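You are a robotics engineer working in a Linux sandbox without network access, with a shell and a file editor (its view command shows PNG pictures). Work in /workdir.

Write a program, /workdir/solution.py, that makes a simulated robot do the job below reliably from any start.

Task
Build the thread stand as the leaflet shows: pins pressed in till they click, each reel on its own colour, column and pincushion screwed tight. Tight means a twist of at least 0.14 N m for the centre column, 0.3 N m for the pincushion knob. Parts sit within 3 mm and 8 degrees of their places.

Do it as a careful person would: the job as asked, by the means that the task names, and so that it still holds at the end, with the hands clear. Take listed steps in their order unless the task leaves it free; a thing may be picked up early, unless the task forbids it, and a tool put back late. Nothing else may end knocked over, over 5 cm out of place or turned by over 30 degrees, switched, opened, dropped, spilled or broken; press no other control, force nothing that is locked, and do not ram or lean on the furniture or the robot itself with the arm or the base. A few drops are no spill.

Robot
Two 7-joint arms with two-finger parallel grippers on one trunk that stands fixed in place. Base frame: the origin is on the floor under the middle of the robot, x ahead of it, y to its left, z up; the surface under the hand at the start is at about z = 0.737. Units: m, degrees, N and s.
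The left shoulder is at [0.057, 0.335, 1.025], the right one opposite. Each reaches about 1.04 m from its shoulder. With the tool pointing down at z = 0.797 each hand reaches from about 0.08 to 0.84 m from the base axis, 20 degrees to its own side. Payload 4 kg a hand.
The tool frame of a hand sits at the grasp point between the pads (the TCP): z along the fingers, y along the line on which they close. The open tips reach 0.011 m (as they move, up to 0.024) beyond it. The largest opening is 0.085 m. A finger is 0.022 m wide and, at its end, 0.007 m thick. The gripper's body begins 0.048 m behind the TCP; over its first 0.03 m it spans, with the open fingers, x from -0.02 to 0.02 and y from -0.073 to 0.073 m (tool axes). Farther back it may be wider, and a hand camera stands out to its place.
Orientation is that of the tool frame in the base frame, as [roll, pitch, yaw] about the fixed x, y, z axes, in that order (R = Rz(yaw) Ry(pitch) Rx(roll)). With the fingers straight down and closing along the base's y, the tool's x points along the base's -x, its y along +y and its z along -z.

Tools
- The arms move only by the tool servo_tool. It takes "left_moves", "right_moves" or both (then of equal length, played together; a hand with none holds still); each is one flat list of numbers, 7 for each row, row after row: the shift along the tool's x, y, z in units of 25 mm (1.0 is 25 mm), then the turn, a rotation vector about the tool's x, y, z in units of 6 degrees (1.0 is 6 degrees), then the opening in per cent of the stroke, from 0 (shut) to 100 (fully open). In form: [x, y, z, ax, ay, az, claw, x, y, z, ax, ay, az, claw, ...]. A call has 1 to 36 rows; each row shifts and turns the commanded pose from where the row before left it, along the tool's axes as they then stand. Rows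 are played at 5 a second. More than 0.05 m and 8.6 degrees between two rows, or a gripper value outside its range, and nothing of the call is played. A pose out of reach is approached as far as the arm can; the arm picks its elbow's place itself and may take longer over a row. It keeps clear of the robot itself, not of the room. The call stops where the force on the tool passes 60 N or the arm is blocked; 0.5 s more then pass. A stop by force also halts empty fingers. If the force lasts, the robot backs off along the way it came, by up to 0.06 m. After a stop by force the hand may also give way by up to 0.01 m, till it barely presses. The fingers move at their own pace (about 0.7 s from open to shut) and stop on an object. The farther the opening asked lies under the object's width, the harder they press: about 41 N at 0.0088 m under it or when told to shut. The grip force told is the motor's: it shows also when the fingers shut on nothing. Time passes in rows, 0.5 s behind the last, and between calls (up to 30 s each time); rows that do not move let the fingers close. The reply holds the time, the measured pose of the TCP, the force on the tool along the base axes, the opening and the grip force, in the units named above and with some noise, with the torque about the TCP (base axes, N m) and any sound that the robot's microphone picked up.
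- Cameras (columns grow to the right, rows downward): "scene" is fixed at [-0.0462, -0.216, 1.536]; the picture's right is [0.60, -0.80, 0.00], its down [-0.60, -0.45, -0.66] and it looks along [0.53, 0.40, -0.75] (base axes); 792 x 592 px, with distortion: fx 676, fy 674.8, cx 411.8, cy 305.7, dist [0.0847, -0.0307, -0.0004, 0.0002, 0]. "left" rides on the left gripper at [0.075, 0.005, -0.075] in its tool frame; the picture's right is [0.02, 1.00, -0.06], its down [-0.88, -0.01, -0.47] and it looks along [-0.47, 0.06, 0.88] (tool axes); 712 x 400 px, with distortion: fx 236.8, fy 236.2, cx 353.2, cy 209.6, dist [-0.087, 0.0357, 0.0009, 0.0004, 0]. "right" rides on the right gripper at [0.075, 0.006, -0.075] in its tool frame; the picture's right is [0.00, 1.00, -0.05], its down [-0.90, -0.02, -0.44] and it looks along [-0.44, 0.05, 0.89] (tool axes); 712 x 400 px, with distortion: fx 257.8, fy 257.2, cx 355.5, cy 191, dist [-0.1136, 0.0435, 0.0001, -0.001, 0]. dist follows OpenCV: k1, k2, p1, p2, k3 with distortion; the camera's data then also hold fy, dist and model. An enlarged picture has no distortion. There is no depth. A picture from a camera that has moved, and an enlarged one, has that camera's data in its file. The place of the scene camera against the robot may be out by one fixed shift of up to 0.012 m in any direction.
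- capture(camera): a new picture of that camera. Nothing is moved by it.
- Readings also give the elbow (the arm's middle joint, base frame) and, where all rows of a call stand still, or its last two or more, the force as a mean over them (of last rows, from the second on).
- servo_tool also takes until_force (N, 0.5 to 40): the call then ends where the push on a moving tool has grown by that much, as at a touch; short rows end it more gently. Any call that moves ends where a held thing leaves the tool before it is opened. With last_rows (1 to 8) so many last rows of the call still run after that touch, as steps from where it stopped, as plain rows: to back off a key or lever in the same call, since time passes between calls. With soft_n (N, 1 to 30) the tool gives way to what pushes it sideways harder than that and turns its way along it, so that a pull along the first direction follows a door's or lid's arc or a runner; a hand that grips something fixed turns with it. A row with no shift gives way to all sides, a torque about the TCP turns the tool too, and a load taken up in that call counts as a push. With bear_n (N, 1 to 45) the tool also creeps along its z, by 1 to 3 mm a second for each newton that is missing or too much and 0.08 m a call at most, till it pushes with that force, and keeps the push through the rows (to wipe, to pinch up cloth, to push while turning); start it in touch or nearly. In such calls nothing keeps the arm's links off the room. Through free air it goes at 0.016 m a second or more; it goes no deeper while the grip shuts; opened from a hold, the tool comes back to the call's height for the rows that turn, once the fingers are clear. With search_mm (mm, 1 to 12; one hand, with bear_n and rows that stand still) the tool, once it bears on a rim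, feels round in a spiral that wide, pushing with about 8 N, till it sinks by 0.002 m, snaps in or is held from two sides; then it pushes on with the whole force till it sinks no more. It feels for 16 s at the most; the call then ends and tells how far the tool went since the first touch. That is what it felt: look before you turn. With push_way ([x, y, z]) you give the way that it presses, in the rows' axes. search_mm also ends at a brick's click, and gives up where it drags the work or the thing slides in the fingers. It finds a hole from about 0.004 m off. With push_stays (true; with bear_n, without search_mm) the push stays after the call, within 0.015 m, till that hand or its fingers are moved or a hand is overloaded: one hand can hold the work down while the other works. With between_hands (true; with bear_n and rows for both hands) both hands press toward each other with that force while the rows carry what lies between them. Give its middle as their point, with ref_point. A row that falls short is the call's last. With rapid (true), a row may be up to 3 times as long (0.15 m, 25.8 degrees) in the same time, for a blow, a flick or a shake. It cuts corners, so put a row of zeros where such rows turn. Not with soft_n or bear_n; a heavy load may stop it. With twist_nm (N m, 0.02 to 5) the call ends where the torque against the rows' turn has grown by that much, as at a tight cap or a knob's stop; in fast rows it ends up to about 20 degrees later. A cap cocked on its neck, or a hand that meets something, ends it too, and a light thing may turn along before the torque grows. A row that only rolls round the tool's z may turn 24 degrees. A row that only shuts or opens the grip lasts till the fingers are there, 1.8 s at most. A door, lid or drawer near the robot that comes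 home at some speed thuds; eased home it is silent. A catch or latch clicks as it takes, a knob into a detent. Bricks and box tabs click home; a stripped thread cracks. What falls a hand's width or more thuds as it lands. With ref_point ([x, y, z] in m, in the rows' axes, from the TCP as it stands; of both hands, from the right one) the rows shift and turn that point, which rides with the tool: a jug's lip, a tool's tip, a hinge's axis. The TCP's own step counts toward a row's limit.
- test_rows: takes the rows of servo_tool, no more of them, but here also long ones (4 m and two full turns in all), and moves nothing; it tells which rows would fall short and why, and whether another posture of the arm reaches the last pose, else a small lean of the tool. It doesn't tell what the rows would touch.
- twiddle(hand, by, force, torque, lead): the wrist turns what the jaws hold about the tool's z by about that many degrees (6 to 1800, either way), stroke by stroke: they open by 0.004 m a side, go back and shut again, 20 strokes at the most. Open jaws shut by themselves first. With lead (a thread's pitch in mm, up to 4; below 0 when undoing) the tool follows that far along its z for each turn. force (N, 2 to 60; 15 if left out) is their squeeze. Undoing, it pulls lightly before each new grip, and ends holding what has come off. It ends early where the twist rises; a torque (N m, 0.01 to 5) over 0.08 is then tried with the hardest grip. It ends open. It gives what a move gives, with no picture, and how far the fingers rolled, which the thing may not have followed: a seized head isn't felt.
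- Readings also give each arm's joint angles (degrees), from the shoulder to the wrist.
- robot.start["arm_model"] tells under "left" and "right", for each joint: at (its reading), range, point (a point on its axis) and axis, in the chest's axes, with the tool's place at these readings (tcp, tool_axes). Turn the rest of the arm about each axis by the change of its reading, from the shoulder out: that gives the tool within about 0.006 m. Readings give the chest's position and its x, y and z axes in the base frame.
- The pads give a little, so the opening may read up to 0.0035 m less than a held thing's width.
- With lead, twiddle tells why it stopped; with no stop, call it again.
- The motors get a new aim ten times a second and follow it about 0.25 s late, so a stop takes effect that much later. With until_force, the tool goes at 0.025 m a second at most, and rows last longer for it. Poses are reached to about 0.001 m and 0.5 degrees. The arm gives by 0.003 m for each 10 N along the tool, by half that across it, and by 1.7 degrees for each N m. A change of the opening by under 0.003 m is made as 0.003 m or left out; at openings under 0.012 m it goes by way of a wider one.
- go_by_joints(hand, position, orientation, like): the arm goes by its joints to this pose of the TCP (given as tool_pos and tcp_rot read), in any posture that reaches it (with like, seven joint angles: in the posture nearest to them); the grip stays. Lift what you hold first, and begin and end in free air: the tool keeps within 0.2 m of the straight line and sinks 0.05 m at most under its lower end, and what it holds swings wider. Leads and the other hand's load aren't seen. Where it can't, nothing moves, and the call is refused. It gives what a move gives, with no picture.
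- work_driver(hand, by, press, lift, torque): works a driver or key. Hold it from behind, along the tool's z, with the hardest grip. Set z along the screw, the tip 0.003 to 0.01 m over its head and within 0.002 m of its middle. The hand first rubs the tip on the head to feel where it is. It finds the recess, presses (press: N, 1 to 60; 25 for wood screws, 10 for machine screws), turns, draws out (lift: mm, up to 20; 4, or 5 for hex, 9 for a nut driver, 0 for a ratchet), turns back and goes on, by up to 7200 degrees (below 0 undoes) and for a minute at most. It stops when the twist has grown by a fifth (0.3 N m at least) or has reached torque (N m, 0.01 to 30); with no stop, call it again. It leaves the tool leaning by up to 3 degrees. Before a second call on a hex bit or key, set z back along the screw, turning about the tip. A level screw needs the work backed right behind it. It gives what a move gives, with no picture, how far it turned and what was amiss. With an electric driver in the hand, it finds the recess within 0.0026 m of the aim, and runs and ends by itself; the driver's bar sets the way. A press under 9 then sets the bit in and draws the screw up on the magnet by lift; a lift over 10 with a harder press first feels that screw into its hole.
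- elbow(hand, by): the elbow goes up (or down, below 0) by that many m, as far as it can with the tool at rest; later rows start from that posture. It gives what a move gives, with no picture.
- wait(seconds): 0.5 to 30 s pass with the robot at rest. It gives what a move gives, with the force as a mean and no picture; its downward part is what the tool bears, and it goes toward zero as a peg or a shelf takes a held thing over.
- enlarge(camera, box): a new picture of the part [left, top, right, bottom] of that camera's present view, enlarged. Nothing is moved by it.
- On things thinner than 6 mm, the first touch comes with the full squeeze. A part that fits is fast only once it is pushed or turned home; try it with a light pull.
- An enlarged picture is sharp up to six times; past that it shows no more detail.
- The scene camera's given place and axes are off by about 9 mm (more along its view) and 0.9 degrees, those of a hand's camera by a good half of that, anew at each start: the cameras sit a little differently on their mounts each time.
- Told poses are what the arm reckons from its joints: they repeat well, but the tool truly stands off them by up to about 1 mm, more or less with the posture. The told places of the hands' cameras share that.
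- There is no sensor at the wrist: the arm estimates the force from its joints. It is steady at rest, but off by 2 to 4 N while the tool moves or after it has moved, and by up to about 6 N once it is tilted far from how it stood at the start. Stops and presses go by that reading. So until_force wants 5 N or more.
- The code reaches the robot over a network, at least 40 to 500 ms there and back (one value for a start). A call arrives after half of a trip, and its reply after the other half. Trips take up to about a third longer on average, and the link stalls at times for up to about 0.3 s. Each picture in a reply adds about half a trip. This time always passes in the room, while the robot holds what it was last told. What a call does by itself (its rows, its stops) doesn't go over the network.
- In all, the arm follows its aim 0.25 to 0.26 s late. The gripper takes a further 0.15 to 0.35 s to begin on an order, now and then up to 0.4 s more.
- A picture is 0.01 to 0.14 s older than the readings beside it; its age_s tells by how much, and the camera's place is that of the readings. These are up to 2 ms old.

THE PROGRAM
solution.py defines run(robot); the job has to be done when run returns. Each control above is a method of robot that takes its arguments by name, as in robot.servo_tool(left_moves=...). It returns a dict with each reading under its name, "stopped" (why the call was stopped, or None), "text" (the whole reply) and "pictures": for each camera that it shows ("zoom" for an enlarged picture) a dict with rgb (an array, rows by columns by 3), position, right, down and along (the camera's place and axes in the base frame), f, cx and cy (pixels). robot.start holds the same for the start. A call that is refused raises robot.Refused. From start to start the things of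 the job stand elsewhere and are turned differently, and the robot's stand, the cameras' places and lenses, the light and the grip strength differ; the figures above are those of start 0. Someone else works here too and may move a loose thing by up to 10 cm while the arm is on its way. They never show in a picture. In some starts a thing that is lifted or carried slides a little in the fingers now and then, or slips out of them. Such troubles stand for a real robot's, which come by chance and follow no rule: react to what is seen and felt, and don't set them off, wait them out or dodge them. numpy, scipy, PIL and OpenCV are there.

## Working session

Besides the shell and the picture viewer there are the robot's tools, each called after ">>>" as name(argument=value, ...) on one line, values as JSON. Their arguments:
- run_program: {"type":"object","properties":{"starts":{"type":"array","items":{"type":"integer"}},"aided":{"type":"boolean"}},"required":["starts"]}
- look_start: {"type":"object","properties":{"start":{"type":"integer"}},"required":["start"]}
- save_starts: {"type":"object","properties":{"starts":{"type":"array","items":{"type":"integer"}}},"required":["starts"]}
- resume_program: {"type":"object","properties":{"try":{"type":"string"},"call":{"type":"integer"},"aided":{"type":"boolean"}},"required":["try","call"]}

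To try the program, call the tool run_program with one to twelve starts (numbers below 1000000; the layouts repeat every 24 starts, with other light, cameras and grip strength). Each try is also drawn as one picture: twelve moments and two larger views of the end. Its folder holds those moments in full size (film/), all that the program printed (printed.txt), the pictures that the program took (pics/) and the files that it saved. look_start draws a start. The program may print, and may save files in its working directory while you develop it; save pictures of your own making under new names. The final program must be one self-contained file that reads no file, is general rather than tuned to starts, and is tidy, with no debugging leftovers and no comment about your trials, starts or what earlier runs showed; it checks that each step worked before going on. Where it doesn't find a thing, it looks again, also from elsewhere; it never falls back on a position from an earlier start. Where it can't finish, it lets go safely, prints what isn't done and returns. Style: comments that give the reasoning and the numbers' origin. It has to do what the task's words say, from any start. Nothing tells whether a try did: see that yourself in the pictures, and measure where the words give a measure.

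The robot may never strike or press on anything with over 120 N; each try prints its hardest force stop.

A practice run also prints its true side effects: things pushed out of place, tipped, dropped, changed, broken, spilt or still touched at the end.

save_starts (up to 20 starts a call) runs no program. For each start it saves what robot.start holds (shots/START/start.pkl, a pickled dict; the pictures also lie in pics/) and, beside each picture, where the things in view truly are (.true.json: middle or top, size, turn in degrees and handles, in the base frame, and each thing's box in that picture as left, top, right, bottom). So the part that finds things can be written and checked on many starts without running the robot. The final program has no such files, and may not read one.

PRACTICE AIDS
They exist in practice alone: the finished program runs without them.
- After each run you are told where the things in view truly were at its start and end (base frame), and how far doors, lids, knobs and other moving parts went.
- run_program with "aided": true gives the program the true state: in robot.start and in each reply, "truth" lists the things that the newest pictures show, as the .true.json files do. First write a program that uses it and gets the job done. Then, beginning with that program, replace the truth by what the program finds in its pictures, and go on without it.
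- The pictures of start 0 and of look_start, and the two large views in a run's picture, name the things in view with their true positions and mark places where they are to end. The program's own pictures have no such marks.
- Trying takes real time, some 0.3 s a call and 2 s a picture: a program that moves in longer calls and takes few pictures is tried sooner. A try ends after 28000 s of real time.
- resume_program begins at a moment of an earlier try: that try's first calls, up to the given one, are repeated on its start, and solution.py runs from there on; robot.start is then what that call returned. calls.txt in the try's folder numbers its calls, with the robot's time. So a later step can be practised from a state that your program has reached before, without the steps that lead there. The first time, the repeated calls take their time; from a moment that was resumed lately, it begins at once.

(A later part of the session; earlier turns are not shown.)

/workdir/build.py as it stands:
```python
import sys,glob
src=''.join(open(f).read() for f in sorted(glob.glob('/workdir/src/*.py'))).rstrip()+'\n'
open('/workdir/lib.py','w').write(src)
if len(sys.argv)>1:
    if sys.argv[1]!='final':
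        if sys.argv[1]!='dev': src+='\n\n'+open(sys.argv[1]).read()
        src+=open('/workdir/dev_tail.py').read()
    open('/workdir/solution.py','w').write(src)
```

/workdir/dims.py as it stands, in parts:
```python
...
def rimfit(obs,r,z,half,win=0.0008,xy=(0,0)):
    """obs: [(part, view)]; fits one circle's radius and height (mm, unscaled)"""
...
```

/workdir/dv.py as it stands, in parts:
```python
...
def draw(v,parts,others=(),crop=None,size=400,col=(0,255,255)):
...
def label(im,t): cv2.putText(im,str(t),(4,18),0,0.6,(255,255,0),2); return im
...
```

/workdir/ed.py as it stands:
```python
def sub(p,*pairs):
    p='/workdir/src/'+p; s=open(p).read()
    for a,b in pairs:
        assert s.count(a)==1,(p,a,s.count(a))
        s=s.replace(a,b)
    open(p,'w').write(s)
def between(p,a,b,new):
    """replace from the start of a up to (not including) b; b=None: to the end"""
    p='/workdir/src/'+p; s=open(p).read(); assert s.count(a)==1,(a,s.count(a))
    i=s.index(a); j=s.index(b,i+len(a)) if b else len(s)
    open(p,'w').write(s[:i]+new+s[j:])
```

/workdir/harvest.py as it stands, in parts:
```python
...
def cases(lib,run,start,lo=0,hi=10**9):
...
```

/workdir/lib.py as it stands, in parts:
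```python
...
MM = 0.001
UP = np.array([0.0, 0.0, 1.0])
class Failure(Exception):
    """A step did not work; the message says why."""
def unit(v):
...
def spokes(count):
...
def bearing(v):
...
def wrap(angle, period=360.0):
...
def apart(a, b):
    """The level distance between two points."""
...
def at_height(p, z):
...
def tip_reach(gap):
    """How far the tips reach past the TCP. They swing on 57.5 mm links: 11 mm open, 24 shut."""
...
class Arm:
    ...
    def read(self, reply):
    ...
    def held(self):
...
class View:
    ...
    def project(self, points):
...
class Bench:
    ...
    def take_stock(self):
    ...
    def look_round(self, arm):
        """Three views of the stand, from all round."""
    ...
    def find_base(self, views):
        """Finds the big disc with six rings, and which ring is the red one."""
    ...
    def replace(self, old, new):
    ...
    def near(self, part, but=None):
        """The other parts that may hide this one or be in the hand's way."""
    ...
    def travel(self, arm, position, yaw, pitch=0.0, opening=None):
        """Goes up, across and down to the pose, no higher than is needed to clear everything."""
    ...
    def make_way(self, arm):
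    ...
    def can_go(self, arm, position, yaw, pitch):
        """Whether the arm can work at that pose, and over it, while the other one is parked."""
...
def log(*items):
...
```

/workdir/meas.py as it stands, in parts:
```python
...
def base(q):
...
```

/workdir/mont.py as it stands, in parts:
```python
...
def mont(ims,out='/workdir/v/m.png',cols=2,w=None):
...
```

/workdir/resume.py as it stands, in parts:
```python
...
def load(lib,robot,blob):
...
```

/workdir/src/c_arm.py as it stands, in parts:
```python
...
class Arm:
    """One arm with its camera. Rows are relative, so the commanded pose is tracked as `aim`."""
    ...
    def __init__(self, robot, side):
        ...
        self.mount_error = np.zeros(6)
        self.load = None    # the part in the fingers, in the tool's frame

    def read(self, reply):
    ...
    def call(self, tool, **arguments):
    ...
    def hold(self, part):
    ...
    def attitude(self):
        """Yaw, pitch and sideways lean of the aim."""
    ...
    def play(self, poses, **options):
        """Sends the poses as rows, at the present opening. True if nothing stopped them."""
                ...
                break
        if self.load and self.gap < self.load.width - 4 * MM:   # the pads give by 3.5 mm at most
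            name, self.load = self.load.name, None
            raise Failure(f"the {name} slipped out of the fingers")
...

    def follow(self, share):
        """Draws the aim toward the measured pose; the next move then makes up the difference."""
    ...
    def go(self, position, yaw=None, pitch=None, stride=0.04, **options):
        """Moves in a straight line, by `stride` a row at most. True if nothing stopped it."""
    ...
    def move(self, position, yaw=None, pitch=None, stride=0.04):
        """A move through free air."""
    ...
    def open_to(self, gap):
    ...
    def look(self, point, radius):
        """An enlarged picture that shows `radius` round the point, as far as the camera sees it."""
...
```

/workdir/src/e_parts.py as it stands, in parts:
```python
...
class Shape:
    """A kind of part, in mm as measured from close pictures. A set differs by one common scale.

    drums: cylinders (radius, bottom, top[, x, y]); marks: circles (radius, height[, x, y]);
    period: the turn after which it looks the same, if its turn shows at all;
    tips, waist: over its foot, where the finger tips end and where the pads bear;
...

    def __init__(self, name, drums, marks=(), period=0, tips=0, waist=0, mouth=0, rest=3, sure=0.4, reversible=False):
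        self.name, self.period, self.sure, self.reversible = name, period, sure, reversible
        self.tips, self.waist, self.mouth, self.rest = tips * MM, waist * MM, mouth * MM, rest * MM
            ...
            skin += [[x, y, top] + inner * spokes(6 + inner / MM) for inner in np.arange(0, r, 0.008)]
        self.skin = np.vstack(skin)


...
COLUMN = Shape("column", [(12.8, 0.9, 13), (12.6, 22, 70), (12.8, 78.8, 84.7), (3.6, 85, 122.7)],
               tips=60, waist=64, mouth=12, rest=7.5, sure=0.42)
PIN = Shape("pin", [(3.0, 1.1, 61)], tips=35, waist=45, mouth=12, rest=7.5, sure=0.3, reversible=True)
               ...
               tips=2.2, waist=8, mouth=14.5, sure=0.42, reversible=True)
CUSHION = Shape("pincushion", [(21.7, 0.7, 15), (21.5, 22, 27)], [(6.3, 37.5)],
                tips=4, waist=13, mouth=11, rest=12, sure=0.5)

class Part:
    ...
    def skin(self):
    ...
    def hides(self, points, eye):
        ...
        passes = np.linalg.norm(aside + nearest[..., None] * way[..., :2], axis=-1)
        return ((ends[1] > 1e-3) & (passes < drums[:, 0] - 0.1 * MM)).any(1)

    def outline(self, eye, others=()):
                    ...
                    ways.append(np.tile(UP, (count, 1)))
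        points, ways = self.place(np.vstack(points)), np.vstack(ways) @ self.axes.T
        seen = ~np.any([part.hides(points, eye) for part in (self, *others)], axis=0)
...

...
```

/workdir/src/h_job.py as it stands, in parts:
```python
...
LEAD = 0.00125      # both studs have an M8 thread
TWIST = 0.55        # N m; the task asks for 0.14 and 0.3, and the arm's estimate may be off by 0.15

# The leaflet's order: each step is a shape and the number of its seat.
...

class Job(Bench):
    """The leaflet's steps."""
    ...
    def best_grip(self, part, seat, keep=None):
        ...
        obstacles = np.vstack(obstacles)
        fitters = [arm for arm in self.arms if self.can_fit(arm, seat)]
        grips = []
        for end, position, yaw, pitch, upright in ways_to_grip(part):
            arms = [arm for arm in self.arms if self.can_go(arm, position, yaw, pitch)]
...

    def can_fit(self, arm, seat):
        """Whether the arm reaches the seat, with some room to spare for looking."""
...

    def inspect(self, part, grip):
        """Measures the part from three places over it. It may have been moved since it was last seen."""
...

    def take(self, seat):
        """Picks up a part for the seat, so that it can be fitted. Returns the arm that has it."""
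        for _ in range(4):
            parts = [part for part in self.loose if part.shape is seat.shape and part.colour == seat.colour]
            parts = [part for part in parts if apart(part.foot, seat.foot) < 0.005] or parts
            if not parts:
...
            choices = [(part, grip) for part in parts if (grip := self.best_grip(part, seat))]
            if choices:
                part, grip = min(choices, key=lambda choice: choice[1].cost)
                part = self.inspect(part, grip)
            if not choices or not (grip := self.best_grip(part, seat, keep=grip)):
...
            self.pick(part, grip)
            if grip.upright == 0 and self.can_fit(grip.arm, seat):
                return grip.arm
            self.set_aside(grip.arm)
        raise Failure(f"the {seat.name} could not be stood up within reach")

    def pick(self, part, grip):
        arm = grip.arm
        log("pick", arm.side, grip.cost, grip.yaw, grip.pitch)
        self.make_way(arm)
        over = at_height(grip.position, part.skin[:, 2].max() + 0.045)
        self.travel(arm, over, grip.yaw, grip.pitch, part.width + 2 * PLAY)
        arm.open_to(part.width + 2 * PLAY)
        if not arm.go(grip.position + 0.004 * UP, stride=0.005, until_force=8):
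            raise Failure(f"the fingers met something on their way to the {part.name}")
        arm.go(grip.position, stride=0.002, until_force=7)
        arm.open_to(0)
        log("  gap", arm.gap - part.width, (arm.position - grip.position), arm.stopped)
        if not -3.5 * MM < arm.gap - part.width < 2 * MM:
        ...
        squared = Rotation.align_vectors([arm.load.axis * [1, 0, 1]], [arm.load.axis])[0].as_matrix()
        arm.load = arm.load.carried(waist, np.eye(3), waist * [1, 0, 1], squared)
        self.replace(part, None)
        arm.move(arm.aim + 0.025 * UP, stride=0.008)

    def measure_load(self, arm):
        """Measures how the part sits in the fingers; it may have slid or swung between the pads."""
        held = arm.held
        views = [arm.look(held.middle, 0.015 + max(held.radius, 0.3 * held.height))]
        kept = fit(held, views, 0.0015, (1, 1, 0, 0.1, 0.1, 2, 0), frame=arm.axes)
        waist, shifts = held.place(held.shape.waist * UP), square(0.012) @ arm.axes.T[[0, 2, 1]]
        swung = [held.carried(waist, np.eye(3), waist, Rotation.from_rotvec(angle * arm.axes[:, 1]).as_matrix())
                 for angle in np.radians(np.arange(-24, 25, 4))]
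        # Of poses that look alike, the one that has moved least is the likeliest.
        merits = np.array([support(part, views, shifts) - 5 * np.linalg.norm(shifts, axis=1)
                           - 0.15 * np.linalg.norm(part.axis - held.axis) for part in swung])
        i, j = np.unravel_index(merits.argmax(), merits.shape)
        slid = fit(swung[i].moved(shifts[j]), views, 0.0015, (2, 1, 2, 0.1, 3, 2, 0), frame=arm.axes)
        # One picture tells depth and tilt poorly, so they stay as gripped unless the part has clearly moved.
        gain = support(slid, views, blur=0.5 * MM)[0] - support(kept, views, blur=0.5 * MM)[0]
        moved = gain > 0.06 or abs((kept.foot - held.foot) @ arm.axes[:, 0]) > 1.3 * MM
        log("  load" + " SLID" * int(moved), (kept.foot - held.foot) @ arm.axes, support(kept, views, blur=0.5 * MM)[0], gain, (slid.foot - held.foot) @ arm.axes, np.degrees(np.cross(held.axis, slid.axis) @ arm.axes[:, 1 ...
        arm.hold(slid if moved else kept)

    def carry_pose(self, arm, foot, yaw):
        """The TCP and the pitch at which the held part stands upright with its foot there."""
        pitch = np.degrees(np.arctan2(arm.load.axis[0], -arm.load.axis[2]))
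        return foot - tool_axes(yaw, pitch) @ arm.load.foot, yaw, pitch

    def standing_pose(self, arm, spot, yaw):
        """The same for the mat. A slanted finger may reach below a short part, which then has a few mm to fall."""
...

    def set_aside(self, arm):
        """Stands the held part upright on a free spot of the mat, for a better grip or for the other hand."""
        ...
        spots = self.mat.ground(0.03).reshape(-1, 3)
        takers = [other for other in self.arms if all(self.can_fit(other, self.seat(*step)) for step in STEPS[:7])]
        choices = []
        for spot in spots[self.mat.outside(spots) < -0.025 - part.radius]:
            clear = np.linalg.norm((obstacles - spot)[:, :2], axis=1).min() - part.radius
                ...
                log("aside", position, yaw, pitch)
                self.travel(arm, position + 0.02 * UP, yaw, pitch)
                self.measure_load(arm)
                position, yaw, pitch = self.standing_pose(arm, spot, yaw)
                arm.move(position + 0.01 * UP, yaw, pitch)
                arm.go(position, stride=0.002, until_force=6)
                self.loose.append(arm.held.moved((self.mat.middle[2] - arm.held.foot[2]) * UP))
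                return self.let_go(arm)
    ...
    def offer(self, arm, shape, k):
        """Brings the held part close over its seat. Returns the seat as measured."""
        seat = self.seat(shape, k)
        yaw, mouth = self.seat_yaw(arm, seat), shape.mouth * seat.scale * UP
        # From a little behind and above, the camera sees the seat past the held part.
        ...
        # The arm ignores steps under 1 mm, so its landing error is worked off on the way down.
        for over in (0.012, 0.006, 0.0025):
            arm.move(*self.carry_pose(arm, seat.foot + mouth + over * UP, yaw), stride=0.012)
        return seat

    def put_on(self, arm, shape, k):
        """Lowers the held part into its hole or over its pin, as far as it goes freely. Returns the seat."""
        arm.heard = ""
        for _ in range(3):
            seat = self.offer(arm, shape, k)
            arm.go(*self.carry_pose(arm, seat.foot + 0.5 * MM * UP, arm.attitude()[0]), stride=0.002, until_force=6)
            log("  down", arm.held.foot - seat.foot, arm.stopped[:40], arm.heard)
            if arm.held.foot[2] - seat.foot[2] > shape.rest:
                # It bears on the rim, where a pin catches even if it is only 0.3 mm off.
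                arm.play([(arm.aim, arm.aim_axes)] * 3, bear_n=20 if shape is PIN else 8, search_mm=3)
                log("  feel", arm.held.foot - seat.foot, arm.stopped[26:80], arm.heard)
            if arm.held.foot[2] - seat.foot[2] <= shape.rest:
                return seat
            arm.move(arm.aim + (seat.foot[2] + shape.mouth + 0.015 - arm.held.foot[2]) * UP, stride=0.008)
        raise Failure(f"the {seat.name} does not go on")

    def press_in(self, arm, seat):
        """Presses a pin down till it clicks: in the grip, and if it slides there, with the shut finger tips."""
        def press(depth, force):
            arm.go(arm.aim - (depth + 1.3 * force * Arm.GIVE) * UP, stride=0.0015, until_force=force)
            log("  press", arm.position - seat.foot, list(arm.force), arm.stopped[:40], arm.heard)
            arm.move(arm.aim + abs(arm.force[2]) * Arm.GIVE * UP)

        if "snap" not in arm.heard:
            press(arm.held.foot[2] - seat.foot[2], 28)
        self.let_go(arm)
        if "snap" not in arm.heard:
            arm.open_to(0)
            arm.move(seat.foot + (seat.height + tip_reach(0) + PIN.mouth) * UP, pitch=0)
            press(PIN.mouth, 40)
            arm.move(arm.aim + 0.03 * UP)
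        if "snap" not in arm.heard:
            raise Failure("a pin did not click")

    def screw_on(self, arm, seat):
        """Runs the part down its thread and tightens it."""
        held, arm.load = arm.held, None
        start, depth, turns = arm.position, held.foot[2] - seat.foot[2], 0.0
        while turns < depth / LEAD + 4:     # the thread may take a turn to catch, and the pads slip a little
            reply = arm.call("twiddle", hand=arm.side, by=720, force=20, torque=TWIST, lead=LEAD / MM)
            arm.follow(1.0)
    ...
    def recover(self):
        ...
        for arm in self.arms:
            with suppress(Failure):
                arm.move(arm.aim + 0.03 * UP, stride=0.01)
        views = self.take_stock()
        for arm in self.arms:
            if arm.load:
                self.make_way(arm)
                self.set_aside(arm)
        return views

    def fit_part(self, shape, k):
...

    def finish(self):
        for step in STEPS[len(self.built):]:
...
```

View /workdir/v/m.png

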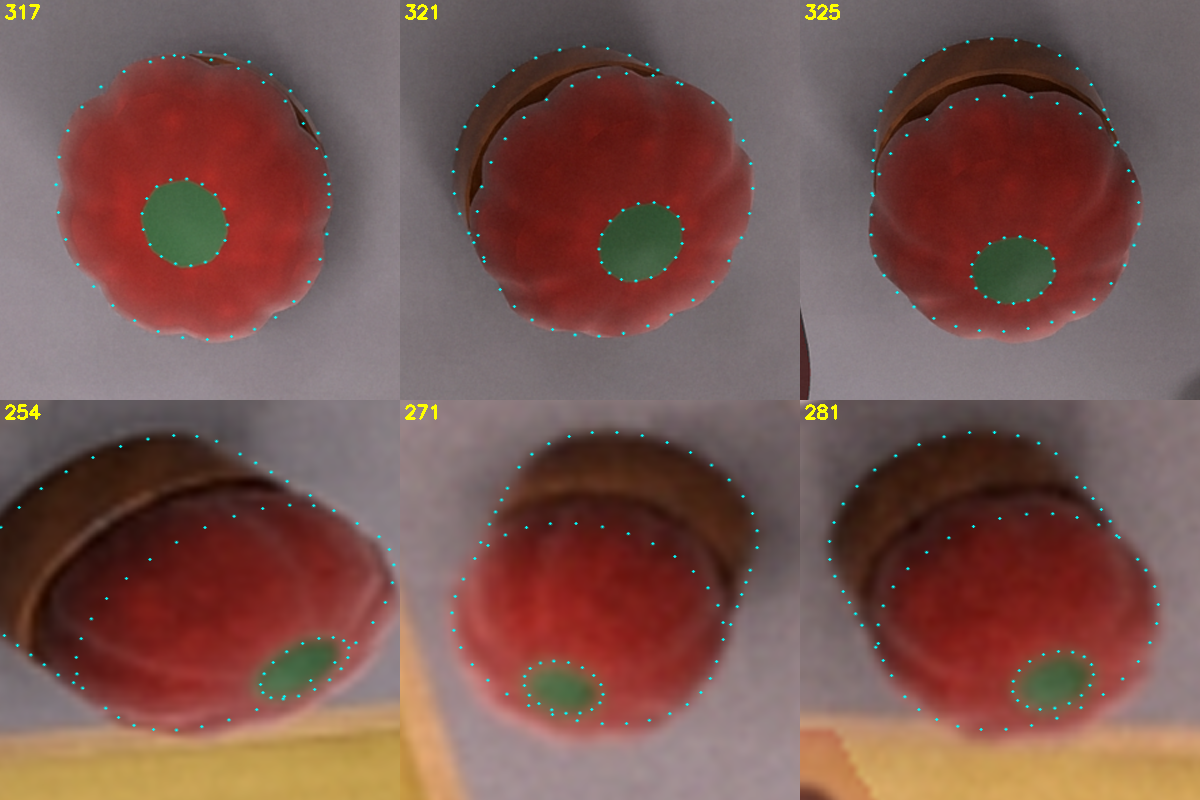

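```bash
cd /workdir && python3 - <<'E'
from ed import *
sub('e_parts.py',
('''    period: the turn after''','''    dome: a flattened ball (radius, bottom, top);
    period: the turn after'''),
('''    def __init__(self, name, drums, marks=(), period=0, tips=0, waist=0, mouth=0, rest=3, sure=0.4, reversible=False):
''','''    def __init__(self, name, drums, marks=(), dome=None, period=0, reversible=False,
                 tips=0, waist=0, mouth=0, rest=3, sure=0.4):
'''),
('''        self.skin = np.vstack(skin)
''','''        self.dome = None
        if dome:
            r, bottom, top = np.array(dome) * MM
            self.dome = UP * (top + bottom) / 2, np.array([r, r, (top - bottom) / 2])
            skin += [self.dome[0] + self.dome[1] * unit(spokes(20) + slope * UP) for slope in (0, 0.5, 1.2, 4)]
        self.skin = np.vstack(skin)
'''),
('''        return ((ends[1] > 1e-3) & (passes < drums[:, 0] - 0.1 * MM)).any(1)
''','''        hidden = ((ends[1] > 1e-3) & (passes < drums[:, 0] - 0.1 * MM)).any(1)
        if self.shape.dome:
            centre, radii = self.shape.dome
            start, way = (start[:, 0] - centre) / radii, unit(way[:, 0] / radii)
            hidden |= np.linalg.norm(start - way * np.minimum((start * way).sum(1), 0)[:, None], axis=1) < 0.99
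        return hidden
'''),
('''        points, ways = self.place(np.vstack(points))''','''        if self.shape.dome:     # stretched to a unit ball, it shows a circle
            centre, radii = self.shape.dome
            sight = (seen_from - centre) / radii
            ring = Rotation.align_vectors([sight], [UP])[0].apply(spokes(32))
            points.append(centre + radii * (sight / (sight @ sight) + ring * np.sqrt(abs(1 - 1 / (sight @ sight)))))
            ways.append(unit(radii * np.cross(sight, ring)))
        points, ways = self.place(np.vstack(points))'''),
('''[(21.7, 0.7, 15), (21.5, 22, 27)], [(6.3, 37.5)],''','''[(21.7, 0.7, 14), (13, 17, 33)], [(21, 15), (6.3, 37.5)], dome=(21.2, 12.5, 37.5),'''))
E
python3 build.py; cat > t10.py <<'E'
from dv import *
from harvest import cases
from dims import rimfit
G=[]
for run,st in ((18,13),(18,1),(18,3),(16,3)):
    V=cases(lib,run,st,0,430 if st==13 else 9999); I=[]
    for v in V:
        if v.chain[0]=='inspect':
            c=[p for p in v.loose if p.shape is CUSHION and np.linalg.norm(v.project(p.middle)-(356,199))<150]
            if c: I.append(v)
            if len(I)==3:
                if support(c[0],I)[0]>.4: G.append((Part(CUSHION,c[0].foot,v.base.scale),I,(3,3,3,0,0,0,0)))
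                I=[]
        if v.chain[0]=='measure_load' and v.held.shape is CUSHION and v.n not in (335,425) and v.held.tilt<2: G.append((Part(CUSHION,v.held.foot,v.base.scale),[v],(3,3,0,0,0,0,0)))
print(len(G))
def ev(x):
    sh=Shape('c',[(x[3],0.7,x[5]-1),(13,17,33)],[(x[4],x[5]),(6.3,x[6])],dome=x[:3])
    return np.mean([support(Part(sh,p.foot,p.scale),vs,blur=.0005)[0] for p,vs,f in G]),sh
x=np.array([21.2,12.5,37.5,21.7,21,15,37.5])
for it in range(3):
    sh=ev(tuple(x))[1]; G=[(fit(Part(sh,p.foot,p.scale),vs,.0015,f),vs,f) for p,vs,f in G]
    for k in range(7):
        c=[x+np.eye(7)[k]*d*(2 if k==1 else 1) for d in (-.9,-.5,-.2,0,.2,.5,.9)]; x=max(c,key=lambda y:ev(tuple(y))[0])
    print(x,ev(tuple(x))[0])
obs=[(p,v) for p,vs,f in G for v in vs]
print([rimfit(obs,*c) for c in ((21.7,.7,1),(x[4],x[5],1),(6.3,37.5,0))]); print([round((p.foot[2]-vs[0].base.foot[2])*1e3,1) for p,vs,f in G])
mont([label(draw(vs[-1],p,crop=.033,size=330),vs[-1].n) for p,vs,f in G[:8]],'v/m.png',4)
E
python3 t10.py
```

```text
16
[22.1 10.7 38.  22.2 20.5 15.  37.5] 0.632859116411111
[22.6  8.9 37.8 22.4 20.  14.8 37.5] 0.6668414473391846
[22.8  7.1 38.  22.4 20.  15.  37.5] 0.6854844105472992
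['(22.01,-0.35,h1) n1087 res 0.10', '(20.27,14.77,h1) n650 res 0.17', '(6.30,37.58,h0) n2879 res 0.08']
[np.float64(2.4), np.float64(20.0), np.float64(0.3), np.float64(141.0), np.float64(173.5), np.float64(0.8), np.float64(177.2), np.float64(2.8), np.float64(20.5), np.float64(1.7), np.float64(173.1), np.float64(1.2), np.float64(1.0), np.float64(1.6), np.float64(1.5), np.float64(172.6)]
```

View /workdir/v/m.png

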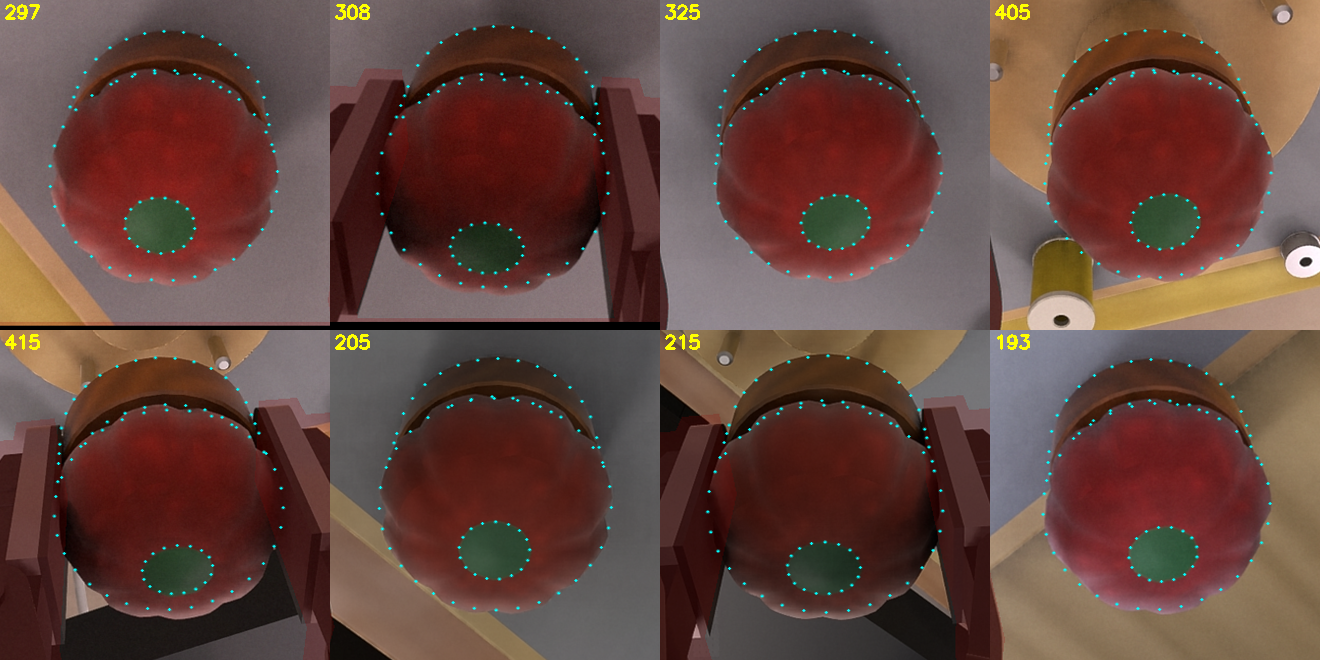

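```bash
cd /workdir && python3 - <<'E'
from ed import *
sub('e_parts.py',('''[(21.7, 0.7, 14), (13, 17, 33)], [(21, 15), (6.3, 37.5)], dome=(21.2, 12.5, 37.5),''','''[(22, 1, 15), (13, 17, 33)], [(21, 16), (6.3, 38.9)], dome=(22.2, 11, 39.1),'''))
s=open('t10.py').read(); i=s.index('def ev'); j=s.index('obs=')
s=s[:i]+"G=[(fit(p.moved(-MM*UP),vs,.0015,f),vs,f) for p,vs,f in G]; print([support(p,vs,blur=.0005)[0].round(2) for p,vs,f in G]); x=[0,0,0,0,21,16]\n"+s[j:]
open('t10.py','w').write(s.replace('(21.7,.7,1)','(22,1,1),(21,14,1)').replace('(6.3,37.5,0)','(6.3,38.9,0)').replace('G[:8]','G[1:5]').replace('round((p.foot[2]-vs[0].base.foot[2])*1e3,1)','round(float(p.foot[2]-vs[0].base.foot[2])*1e3,1)'))
E
python3 build.py; python3 t10.py | sed 's/np.float64//g'
```

```text
16
[(0.67), (0.54), (0.74), (0.75), (0.52), (0.7), (0.66), (0.69), (0.64), (0.73), (0.6), (0.69), (0.54), (0.73), (0.56), (0.5)]
['(21.90,0.81,h1) n1092 res 0.08', '(21.36,14.45,h1) n1026 res 0.09', '(22.18,19.52,h1) n923 res 0.14', '(6.28,38.91,h0) n2879 res 0.08']
[1.2, 19.0, -1.0, 139.5, 172.5, -0.5, 176.2, 1.4, 19.5, 0.6, 172.1, -0.1, 0.0, 0.5, 0.5, 171.6]
```

View /workdir/v/m.png

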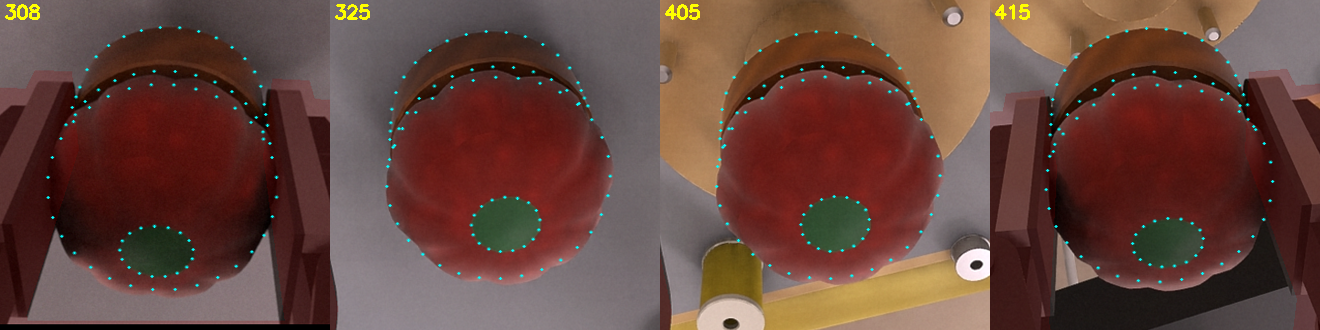

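```bash
cd /workdir && python3 - <<'E'
from ed import *
sub('e_parts.py',('''[(22, 1, 15), (13, 17, 33)], [(21, 16), (6.3, 38.9)], dome=(22.2, 11, 39.1),''','''[(21.9, 0.8, 13.3), (13, 17, 33)], [(21.2, 14.3), (6.3, 38.9)], dome=(22.3, 9, 39.1),'''),
('tips=4, waist=13, mouth=11','tips=4, waist=12, mouth=11'))
sub('c_arm.py',('''        if self.load and self.gap < self.load.width - 4 * MM:   # the pads give by 3.5 mm at most
''','''        if self.load and (self.gap < self.load.width / 3 or "left the tool" in self.stopped):
'''))
sub('h_job.py',
('''TWIST = 0.55        # N m; the task asks for 0.14 and 0.3, and the arm's estimate may be off by 0.15
''','''TIGHT = {COLUMN: 0.14, CUSHION: 0.3}    # N m, as the task asks
'''),
('''        fitters = [arm for arm in self.arms if self.can_fit(arm, seat)]
        grips = []
''','''        fitters, grips = self.fitters(seat), []
'''),
('''        takers = [other for other in self.arms if all(self.can_fit(other, self.seat(*step)) for step in STEPS[:7])]
        choices = []
''','''        takers, choices = self.fitters(seat), []
'''),
('def set_aside(self, arm):','def set_aside(self, arm, seat):'),
('''                self.measure_load(arm)
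                position, yaw, pitch = self.standing_pose''','''                with suppress(Failure):
                    self.measure_load(arm)
                position, yaw, pitch = self.standing_pose'''),
('''                arm.move(position + 0.01 * UP, yaw, pitch)
                arm.go(position, stride=0.002, until_force=6)
''','''                arm.move(position + 0.015 * UP, yaw, pitch)
                arm.go(position, stride=0.002, until_force=6)
'''),
('self.travel(arm, position + 0.02 * UP, yaw, pitch)','self.travel(arm, position + 0.03 * UP, yaw, pitch)'),
('''class Job(Bench):''','''def is_on(part, seat):
    """Whether the part is in the seat's hole or on its pin, if only part way."""
    return apart(part.foot, seat.foot) < 0.005 and part.foot[2] < seat.foot[2] + seat.shape.mouth + MM


class Job(Bench):'''))
between('h_job.py','    def can_fit(self, arm, seat):','    def inspect','''    def fitters(self, seat):
        """The arms that reach the seat with ease; else the nearer one."""
        place = at_height(seat.foot, self.base.foot[2] + 0.09)
        return ([arm for arm in self.arms if self.can_go(arm, place, bearing(place - arm.shoulder), 0)]
                or [min(self.arms, key=lambda arm: apart(arm.shoulder, place))])

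''')
between('h_job.py','    def take(self, seat):','        log("pick"','''    def take(self, seat):
        """Picks up a part for the seat, so that it can be fitted. Returns the arm that has it."""
        for _ in range(6):
            parts = [part for part in self.loose if part.shape is seat.shape and part.colour == seat.colour]
            parts = [part for part in parts if is_on(part, seat)] or parts
            if not parts:
                raise Failure(f"no {seat.name} is to be seen")
            choices = [(part, grip) for part in parts if (grip := self.best_grip(part, seat))]
            if choices:
                part, grip = min(choices, key=lambda choice: choice[1].cost)
                part = self.inspect(part, grip)
            if not choices or not (grip := self.best_grip(part, seat, keep=grip)):
                raise Failure(f"no hand can get at the {seat.name}")
            arm = grip.arm
            self.grasp(part, grip)
            if is_on(part, seat):       # it may be fast already, and would lift the whole stand
                return arm
            arm.move(arm.aim + 0.03 * UP, stride=0.008)
            if self.measure_load(arm) and part.shape is not PIN:    # a pin would hardly stay standing
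                arm.go(arm.aim + (part.skin[:, 2].min() - arm.held.skin[:, 2].min()) * UP, stride=0.002, until_force=6)
                self.loose.append(part)
                self.let_go(arm)
            elif grip.upright == 0 and arm in self.fitters(seat):
                return arm
            else:
                self.set_aside(arm, seat)
        raise Failure(f"the {seat.name} could not be gripped well")

    def grasp(self, part, grip):
        arm = grip.arm
''')
sub('h_job.py',('''        self.replace(part, None)
        arm.move(arm.aim + 0.025 * UP, stride=0.008)
''','''        self.replace(part, None)
'''))
between('h_job.py','''    def measure_load(self, arm):''','''    def carry_pose''','''    def measure_load(self, arm):
        """Measures how the part sits in the fingers. True if it has slid or swung between the pads."""
        held = arm.held
        views = [arm.look(held.middle - 0.005 * UP, 0.018 + max(held.radius, 0.3 * held.height))]
        kept = fit(held, views, 0.0015, (1, 1, 0, 0.1, 0.1, 2, 0), frame=arm.axes)
        # It may slide down till the pads hold only its top. Of poses that look alike, that is the likeliest.
        aside, down = np.mgrid[-4:5, -2:int(min(held.height, 0.035) / MM)].reshape(2, -1, 1) * MM
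        shifts = aside * np.cross(arm.axes[:, 1], UP) - down * UP
        waist, angles = held.place(held.shape.waist * UP), np.radians(np.arange(-20, 21, 4))
        swung = [held.carried(waist, np.eye(3), waist, Rotation.from_rotvec(angle * arm.axes[:, 1]).as_matrix())
                 for angle in angles]
        merits = np.array([support(part, views, shifts) for part in swung])
        merits -= 12 * abs(aside.T) + 2 * abs(down.T) + 0.5 * abs(angles[:, None])
        i, j = np.unravel_index(merits.argmax(), merits.shape)
        slid = fit(swung[i].moved(shifts[j]), views, 0.0015, (0.1, 1, 2, 0.1, 0.3, 2, 0), frame=arm.axes)
        # One picture tells depth and tilt poorly, so they stay as gripped unless the part has clearly moved.
        scores = [support(part, views, blur=0.5 * MM)[0] for part in (kept, slid)]
        moved = scores[0] < scores[1] - 0.13 or abs((kept.foot - held.foot) @ arm.axes[:, 0]) > 1.3 * MM
        log("  load" + " SLID" * int(moved), (kept.foot - held.foot) @ arm.axes, scores, (slid.foot - held.foot) @ arm.axes, np.degrees(np.cross(held.axis, slid.axis) @ arm.axes[:, 1]))
        if max(scores) < 0.2 and held.shape is not PIN:     # a brass pin hardly shows against its rack
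            raise Failure(f"the {held.name} sits askew in the fingers")
        arm.hold(slid if moved else kept)
        return moved

''')
sub('h_job.py',('''        seat = self.seat(shape, k)
        yaw, mouth = self''','''        seat, arm.heard = self.seat(shape, k), ""
        yaw, mouth = self'''),
('''            arm.move(*self.carry_pose(arm, seat.foot + mouth + over * UP, yaw), stride=0.012)
''','''            if not arm.go(*self.carry_pose(arm, seat.foot + mouth + over * UP, yaw), stride=0.005, until_force=9):
                raise Failure(f"the {seat.name} met something over its seat")
'''),
('for over in (0.012, 0.006, 0.0025):','for over in (0.014, 0.008, 0.004):'))
between('h_job.py','    def put_on(self, arm, shape, k):','    def finish(self):','''    def put_on(self, arm, shape, k):
        """Lowers the held part into its hole or over its pin, as far as it goes freely. Returns the seat."""
        for _ in range(3):
            seat = self.seat(shape, k)
            if is_on(arm.held, seat):
                seat = seat.moved(at_height(arm.held.foot - seat.foot, 0))
            else:
                seat = self.offer(arm, shape, k)
            yaw = arm.attitude()[0] + (wrap(seat.turn - arm.held.turn, shape.period) if shape.period else 0)
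            arm.go(*self.carry_pose(arm, seat.foot + 0.5 * MM * UP, yaw), stride=0.002, until_force=6)
            log("  down", arm.held.foot - seat.foot, arm.stopped[:20], arm.heard)
            if arm.held.foot[2] - seat.foot[2] > shape.rest:
                # It bears on the rim, where a pin catches even if it is only 0.3 mm off.
                arm.play([(arm.aim, arm.aim_axes)] * 3, bear_n=20 if shape is PIN else 8, search_mm=3)
                arm.follow(1.0)
                log("  feel", arm.held.foot - seat.foot, arm.stopped[29:80], arm.heard)
            if arm.held.foot[2] - seat.foot[2] <= shape.rest or "snap" in arm.heard:
                return seat
            arm.move(arm.aim + (seat.foot[2] + shape.mouth + 0.015 - arm.held.foot[2]) * UP, stride=0.008)
        raise Failure(f"the {seat.name} does not go on")

    def press_in(self, arm, seat):
        """Presses a pin down till it clicks: in the grip, and if it slides there, with the shut finger tips."""
        def press(depth, force):
            arm.go(arm.aim - (depth + 1.3 * force * Arm.GIVE) * UP, stride=0.0015, until_force=force)
            log("  press", arm.position - seat.foot, list(arm.force), arm.stopped[:40], arm.heard)
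            arm.move(arm.aim + abs(arm.force[2]) * Arm.GIVE * UP)

        if "snap" not in arm.heard:
            press(arm.held.foot[2] - seat.foot[2], 28)
        self.let_go(arm)
        if "snap" not in arm.heard:
            home = seat.foot + (seat.height + tip_reach(0)) * UP
            arm.open_to(0)
            arm.move(home + PIN.mouth * UP, pitch=0)
            press(PIN.mouth, 40)
            if "snap" not in arm.heard and abs(arm.position[2] - home[2]) > 1.5 * MM:   # the click is 3.5 mm long
                raise Failure("a pin did not click")
            arm.move(arm.aim + 0.03 * UP)

    def screw_on(self, arm, seat):
        """Runs the part down its thread and tightens it."""
        held, arm.load = arm.held, None
        start = held.foot + (held.shape.tips * held.scale + tip_reach(held.width)) * UP
        if np.linalg.norm(start - arm.position) > 0.003 or abs(arm.attitude()[1]) > 2:      # it has slid: grip anew
            arm.open_to(held.width + 4 * PLAY)
            arm.move(start, pitch=0, stride=0.005)
        depth, turns = held.foot[2] - seat.foot[2], 0.0
        for _ in range(5 + int(depth / LEAD / 2)):
            reply = arm.call("twiddle", hand=arm.side, by=720, force=20, torque=0.3, lead=LEAD / MM)
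            arm.follow(1.0)
            arm.opening = held.width + 2 * PLAY
            turns += abs(reply.get("fingers rolled", 720)) / 360
            log("  twiddle", arm.position - start, turns, reply["time"], arm.stopped, arm.heard)
            if arm.stopped and "twist" not in arm.stopped:
                break
            # If the twist has not risen long after it should have, the base may be turning along.
            if (arm.stopped or turns > depth / LEAD + 2) and self.tighten(arm, TIGHT[seat.shape]):
                return arm.move(at_height(arm.aim, held.skin[:, 2].max() + 0.05), stride=0.015)
            arm.move(start - min(turns * LEAD, depth) * UP)     # the hand lags behind the lead
        raise Failure(f"the {seat.name} did not come tight")

    def tighten(self, arm, twist):
        """Turns on in small steps, bearing down so that the base stays put. True if that twist was passed."""
        opening = arm.opening
        arm.move(arm.aim, bearing(arm.aim - arm.shoulder))
        arm.open_to(0)
        slack, step = arm.torque[2], Rotation.from_euler("z", 1.5, degrees=True).as_matrix()
        seen = []
        for _ in range(14):     # the stop is stiff: a step adds up to 0.4 N m
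            arm.play([(arm.aim, arm.aim_axes @ step)] * 3, bear_n=12, push_stays=True)
            seen.append(arm.torque[2] - slack)
            if arm.torque[2] - slack > twist + 0.25:
                break
        # The reading drifts by 0.15 N m as the arm moves; what lets off as the fingers open is good to 0.06.
        loaded = arm.torque[2]
        z = arm.position
        arm.open_to(opening)
        arm.follow(1.0)
        log("  tighten", seen, loaded - arm.torque[2], arm.position - z, arm.heard)
        return loaded - arm.torque[2] > twist + 0.06

    def find_on_seat(self, seat, views):
        """The part as the views show it on its seat, home or part way; None if it is not there."""
        views, others = nearest_views(views, seat.middle), self.near(seat)
        rough = nudge(seat, views, np.outer(np.arange(0, seat.shape.mouth, MM), UP), others) if views else seat
        found, score = settle(rough, views, 0.002, (0.3, 0.3, 2, 0, 0, 3, 0), others)
        log("  seated", found.foot - seat.foot, round(wrap(found.turn - seat.turn), 1), score)
        return found if score > max(seat.shape.sure, 0.4) else None

    def attempt(self, shape, k):
        """Fetches a part, fits it and looks whether it sits in its place."""
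        arm = self.take(self.seat(shape, k))
        seat = self.put_on(arm, shape, k)
        if shape in TIGHT:
            self.screw_on(arm, seat)
            views = self.look_round(arm)
            self.find_base(views)       # it turns along on the mat as the thread comes home
        else:
            if shape is PIN:
                self.press_in(arm, seat)
            else:
                self.let_go(arm)
            views = self.sight_stand(arm, shape, seat)
        seat = self.seat(shape, k)
        found = self.find_on_seat(seat, views)
        # A pin is seen almost end on, which tells little of its height; its click vouches for that.
        if not found or (shape is not PIN and found.foot[2] - seat.foot[2] > 0.003):
            raise Failure(f"the {seat.name} is not in its place")
        if shape.period and abs(wrap(found.turn - seat.turn, shape.period)) > 4:
            raise Failure(f"the {seat.name} is not turned as the leaflet shows")
        self.built.append(seat)

    def recover(self, shape, k):
        """After a mishap: gets the hands clear, sees where everything is now and puts down what is held."""
        for arm in self.arms:
            self.get_clear(arm, self.seat(shape, k))
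        views = self.take_stock()
        if begun := self.find_on_seat(self.seat(shape, k), views):
            self.loose = [part for part in self.loose if not part.overlaps(begun)] + [begun]
        for arm in self.arms:
            if arm.load:
                self.make_way(arm)
                self.set_aside(arm, self.seat(shape, k))

    def get_clear(self, arm, seat):
        """Rises from wherever the hand was stopped. What is on its seat stays there."""
        if arm.load and is_on(arm.held, seat):
            arm.load = None
        if not arm.load:
            arm.open_to(max(arm.gap + 0.007, 0.014))
        arm.go(arm.aim + 0.04 * UP, stride=0.01)

    def fit_part(self, shape, k):
        trouble = None
        for _ in range(6):
            try:
                if trouble:
                    self.recover(shape, k)
                log("STEP", shape.name, k)
                return self.attempt(shape, k)
            except Failure as failure:
                log("TROUBLE", failure)
                trouble = failure
        raise trouble

''')
sub('h_job.py',('''                if arm.load:
                    self.set_aside(arm)
''','''                if arm.load:
                    self.get_clear(arm, self.seat(*STEPS[len(self.built)]))
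                if arm.load:
                    self.set_aside(arm, self.base)
'''))
E
python3 build.py dev
cat > t9.py <<'E'
from dv import *
from harvest import cases
import sys
for run,st in eval(sys.argv[1]):
  for v in cases(lib,run,st):
    if v.chain[0]!='measure_load' or (v.chain[1]=='pick' and v.held.shape is not PIN): continue
    if len(sys.argv)>2 and v.held.shape.name not in sys.argv[2].split(): continue
    a=types.SimpleNamespace(held=v.held,axes=v.tool,look=lambda *a:v,hold=lambda p:None)
    print(st,v.n,v.chain[1],v.held.shape.name,end=' ',flush=True)
    try: Job.measure_load(None,a)
    except Failure as e: print(e)
E
time python3 t9.py "[(18,13),(18,3),(16,1),(16,9)]"
```

```text
13 85 offer column   load (0.5 0.2 -0.0) [0.518 0.519] (0.1 0.3 0.3) -0.0734
13 185 set_aside tier   load (0.2 -0.2 -0.0) [0.529 0.53] (0.1 -0.2 0.1) -0.314
13 210 offer tier   load (-0.4 0.2 0.0) [0.604 0.598] (-0.3 0.2 -0.1) -0.113
13 308 set_aside pincushion   load (0.7 -0.2 0.0) [0.522 0.575] (-0.2 -0.4 1.4) -0.304
13 335 offer pincushion   load SLID (0.6 0.0 0.0) [0.0142 0.708] (-0.3 -0.2 25.7) 0.153
13 415 offer pincushion   load (0.6 -0.0 0.0) [0.553 0.562] (-0.1 0.0 1.0) -0.322
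13 425 offer pincushion   load SLID (-1.5 0.5 -0.0) [0.361 0.705] (-4.9 0.4 5.6) 0.383
13 510 offer pincushion   load (0.9 -0.2 -0.0) [0.572 0.596] (-0.0 -0.1 1.4) -0.427
3 77 offer column   load (0.2 -0.3 0.0) [0.403 0.404] (0.0 -0.2 0.5) 0.22
3 172 offer tier   load (0.1 -0.1 -0.0) [0.6 0.601] (0.1 -0.1 -0.1) -0.261
3 204 set_aside pincushion   load (-0.1 -0.1 0.0) [0.636 0.687] (-0.2 -0.7 0.7) -0.00788
3 231 offer pincushion   load (0.3 -0.4 -0.0) [0.584 0.65] (-0.2 -0.4 0.7) -0.638
1 84 offer column   load (0.2 -0.2 0.0) [0.526 0.527] (0.1 -0.2 0.0) 0.0562
1 112 pick pin   load SLID (-0.2 0.1 0.0) [0.0962 0.437] (-6.2 -0.3 -0.7) -7.98
1 117 offer pin   load (0.3 -0.0 -0.0) [0.417 0.417] (0.0 -0.1 0.5) 0.238
1 144 pick pin   load (-0.1 -0.3 -0.0) [0.439 0.439] (-0.0 -0.3 -0.2) -0.106
1 149 offer pin   load (0.2 0.1 -0.0) [0.455 0.465] (0.0 0.1 0.3) 0.0934
1 176 pick pin   load (-0.2 -0.2 0.0) [0.169 0.166] (0.0 -0.2 -0.2) 0.153
1 181 offer pin   load (-0.1 -0.1 0.0) [0.407 0.406] (-0.0 -0.1 -0.1) -0.0265
1 208 pick pin   load SLID (0.4 -0.2 -0.0) [0.171 0.336] (-3.1 -0.1 -0.7) -3.87
1 212 offer pin   load (-0.2 -0.0 0.0) [0.481 0.479] (0.0 -0.0 -0.3) 0.0655
9 83 offer column   load (0.3 -0.5 0.0) [0.546 0.546] (0.2 -0.5 -0.1) -0.108
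9 111 pick pin   load SLID (0.1 -0.0 -0.0) [0.107 0.413] (-6.0 -0.3 -1.2) -8.06
9 116 offer pin   load (0.2 0.2 -0.0) [0.553 0.555] (0.0 0.2 0.4) 0.0336
real	0m10.086s
user	0m9.018s
sys	0m1.057s
```

```bash
cd /workdir && python3 - <<'E'
from ed import *
sub('c_arm.py',('''        self.load = None    # the part in the fingers, in the tool's frame
''','''        self.gripped = self.load = None     # the part in the tool's frame: as it was taken, and as it is now
'''))
sub('h_job.py',('''        arm.load = arm.load.carried(waist''','''        arm.gripped = arm.load = arm.load.carried(waist'''),
('''        held = arm.held
        views = [arm.look(held.middle - 0.005''','''        held = arm.gripped.carried(0, np.eye(3), arm.position, arm.axes)
        views = [arm.look(held.middle - 0.005'''))
E
python3 build.py dev; cat > lg.py <<'E'
"""python3 lg.py RUN [start]: short digest of the logs"""
import sys,glob,re,numpy as np
from replay import records
for d in sorted(glob.glob(f'runs/{int(sys.argv[1]):03d}_start{sys.argv[2] if len(sys.argv)>2 else "*"}')):
    L=[l.rstrip() for l in open(d+'/log.txt') if 'collect' not in l]; print('==',d); step=''; feels=[]; sc={}
    for l in L:
        w=l.split()
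        if w[1]=='STEP': step=w[2]+w[3]; kind=w[2]
        elif w[1] in('TROUBLE','tighten','NOTE') or 'SLID' in l: print(' ',step,l[:190])
        elif w[1] in('feel','aside'): feels.append(w[1][0]+':'+step)
        try:
            if w[1]=='inspect': sc.setdefault(kind,{}).setdefault('i',[]).append(float(re.search(r'tilt\S+ (\S+)',l)[1]))
            if w[1] in('seated','sight'): sc.setdefault(kind,{}).setdefault(w[1][:2],[]).append(float(w[-1]))
            if w[1]=='load': sc.setdefault(kind,{}).setdefault('l',[]).append(float(re.search(r'\[(\S+)',l)[1]))
        except Exception: pass
    print('  last',step,' '.join(feels)); print('  min:','; '.join(k+' '+' '.join(f'{a}{min(b):.2f}' for a,b in v.items()) for k,v in sc.items()))
E
```

```text
(no output)
```

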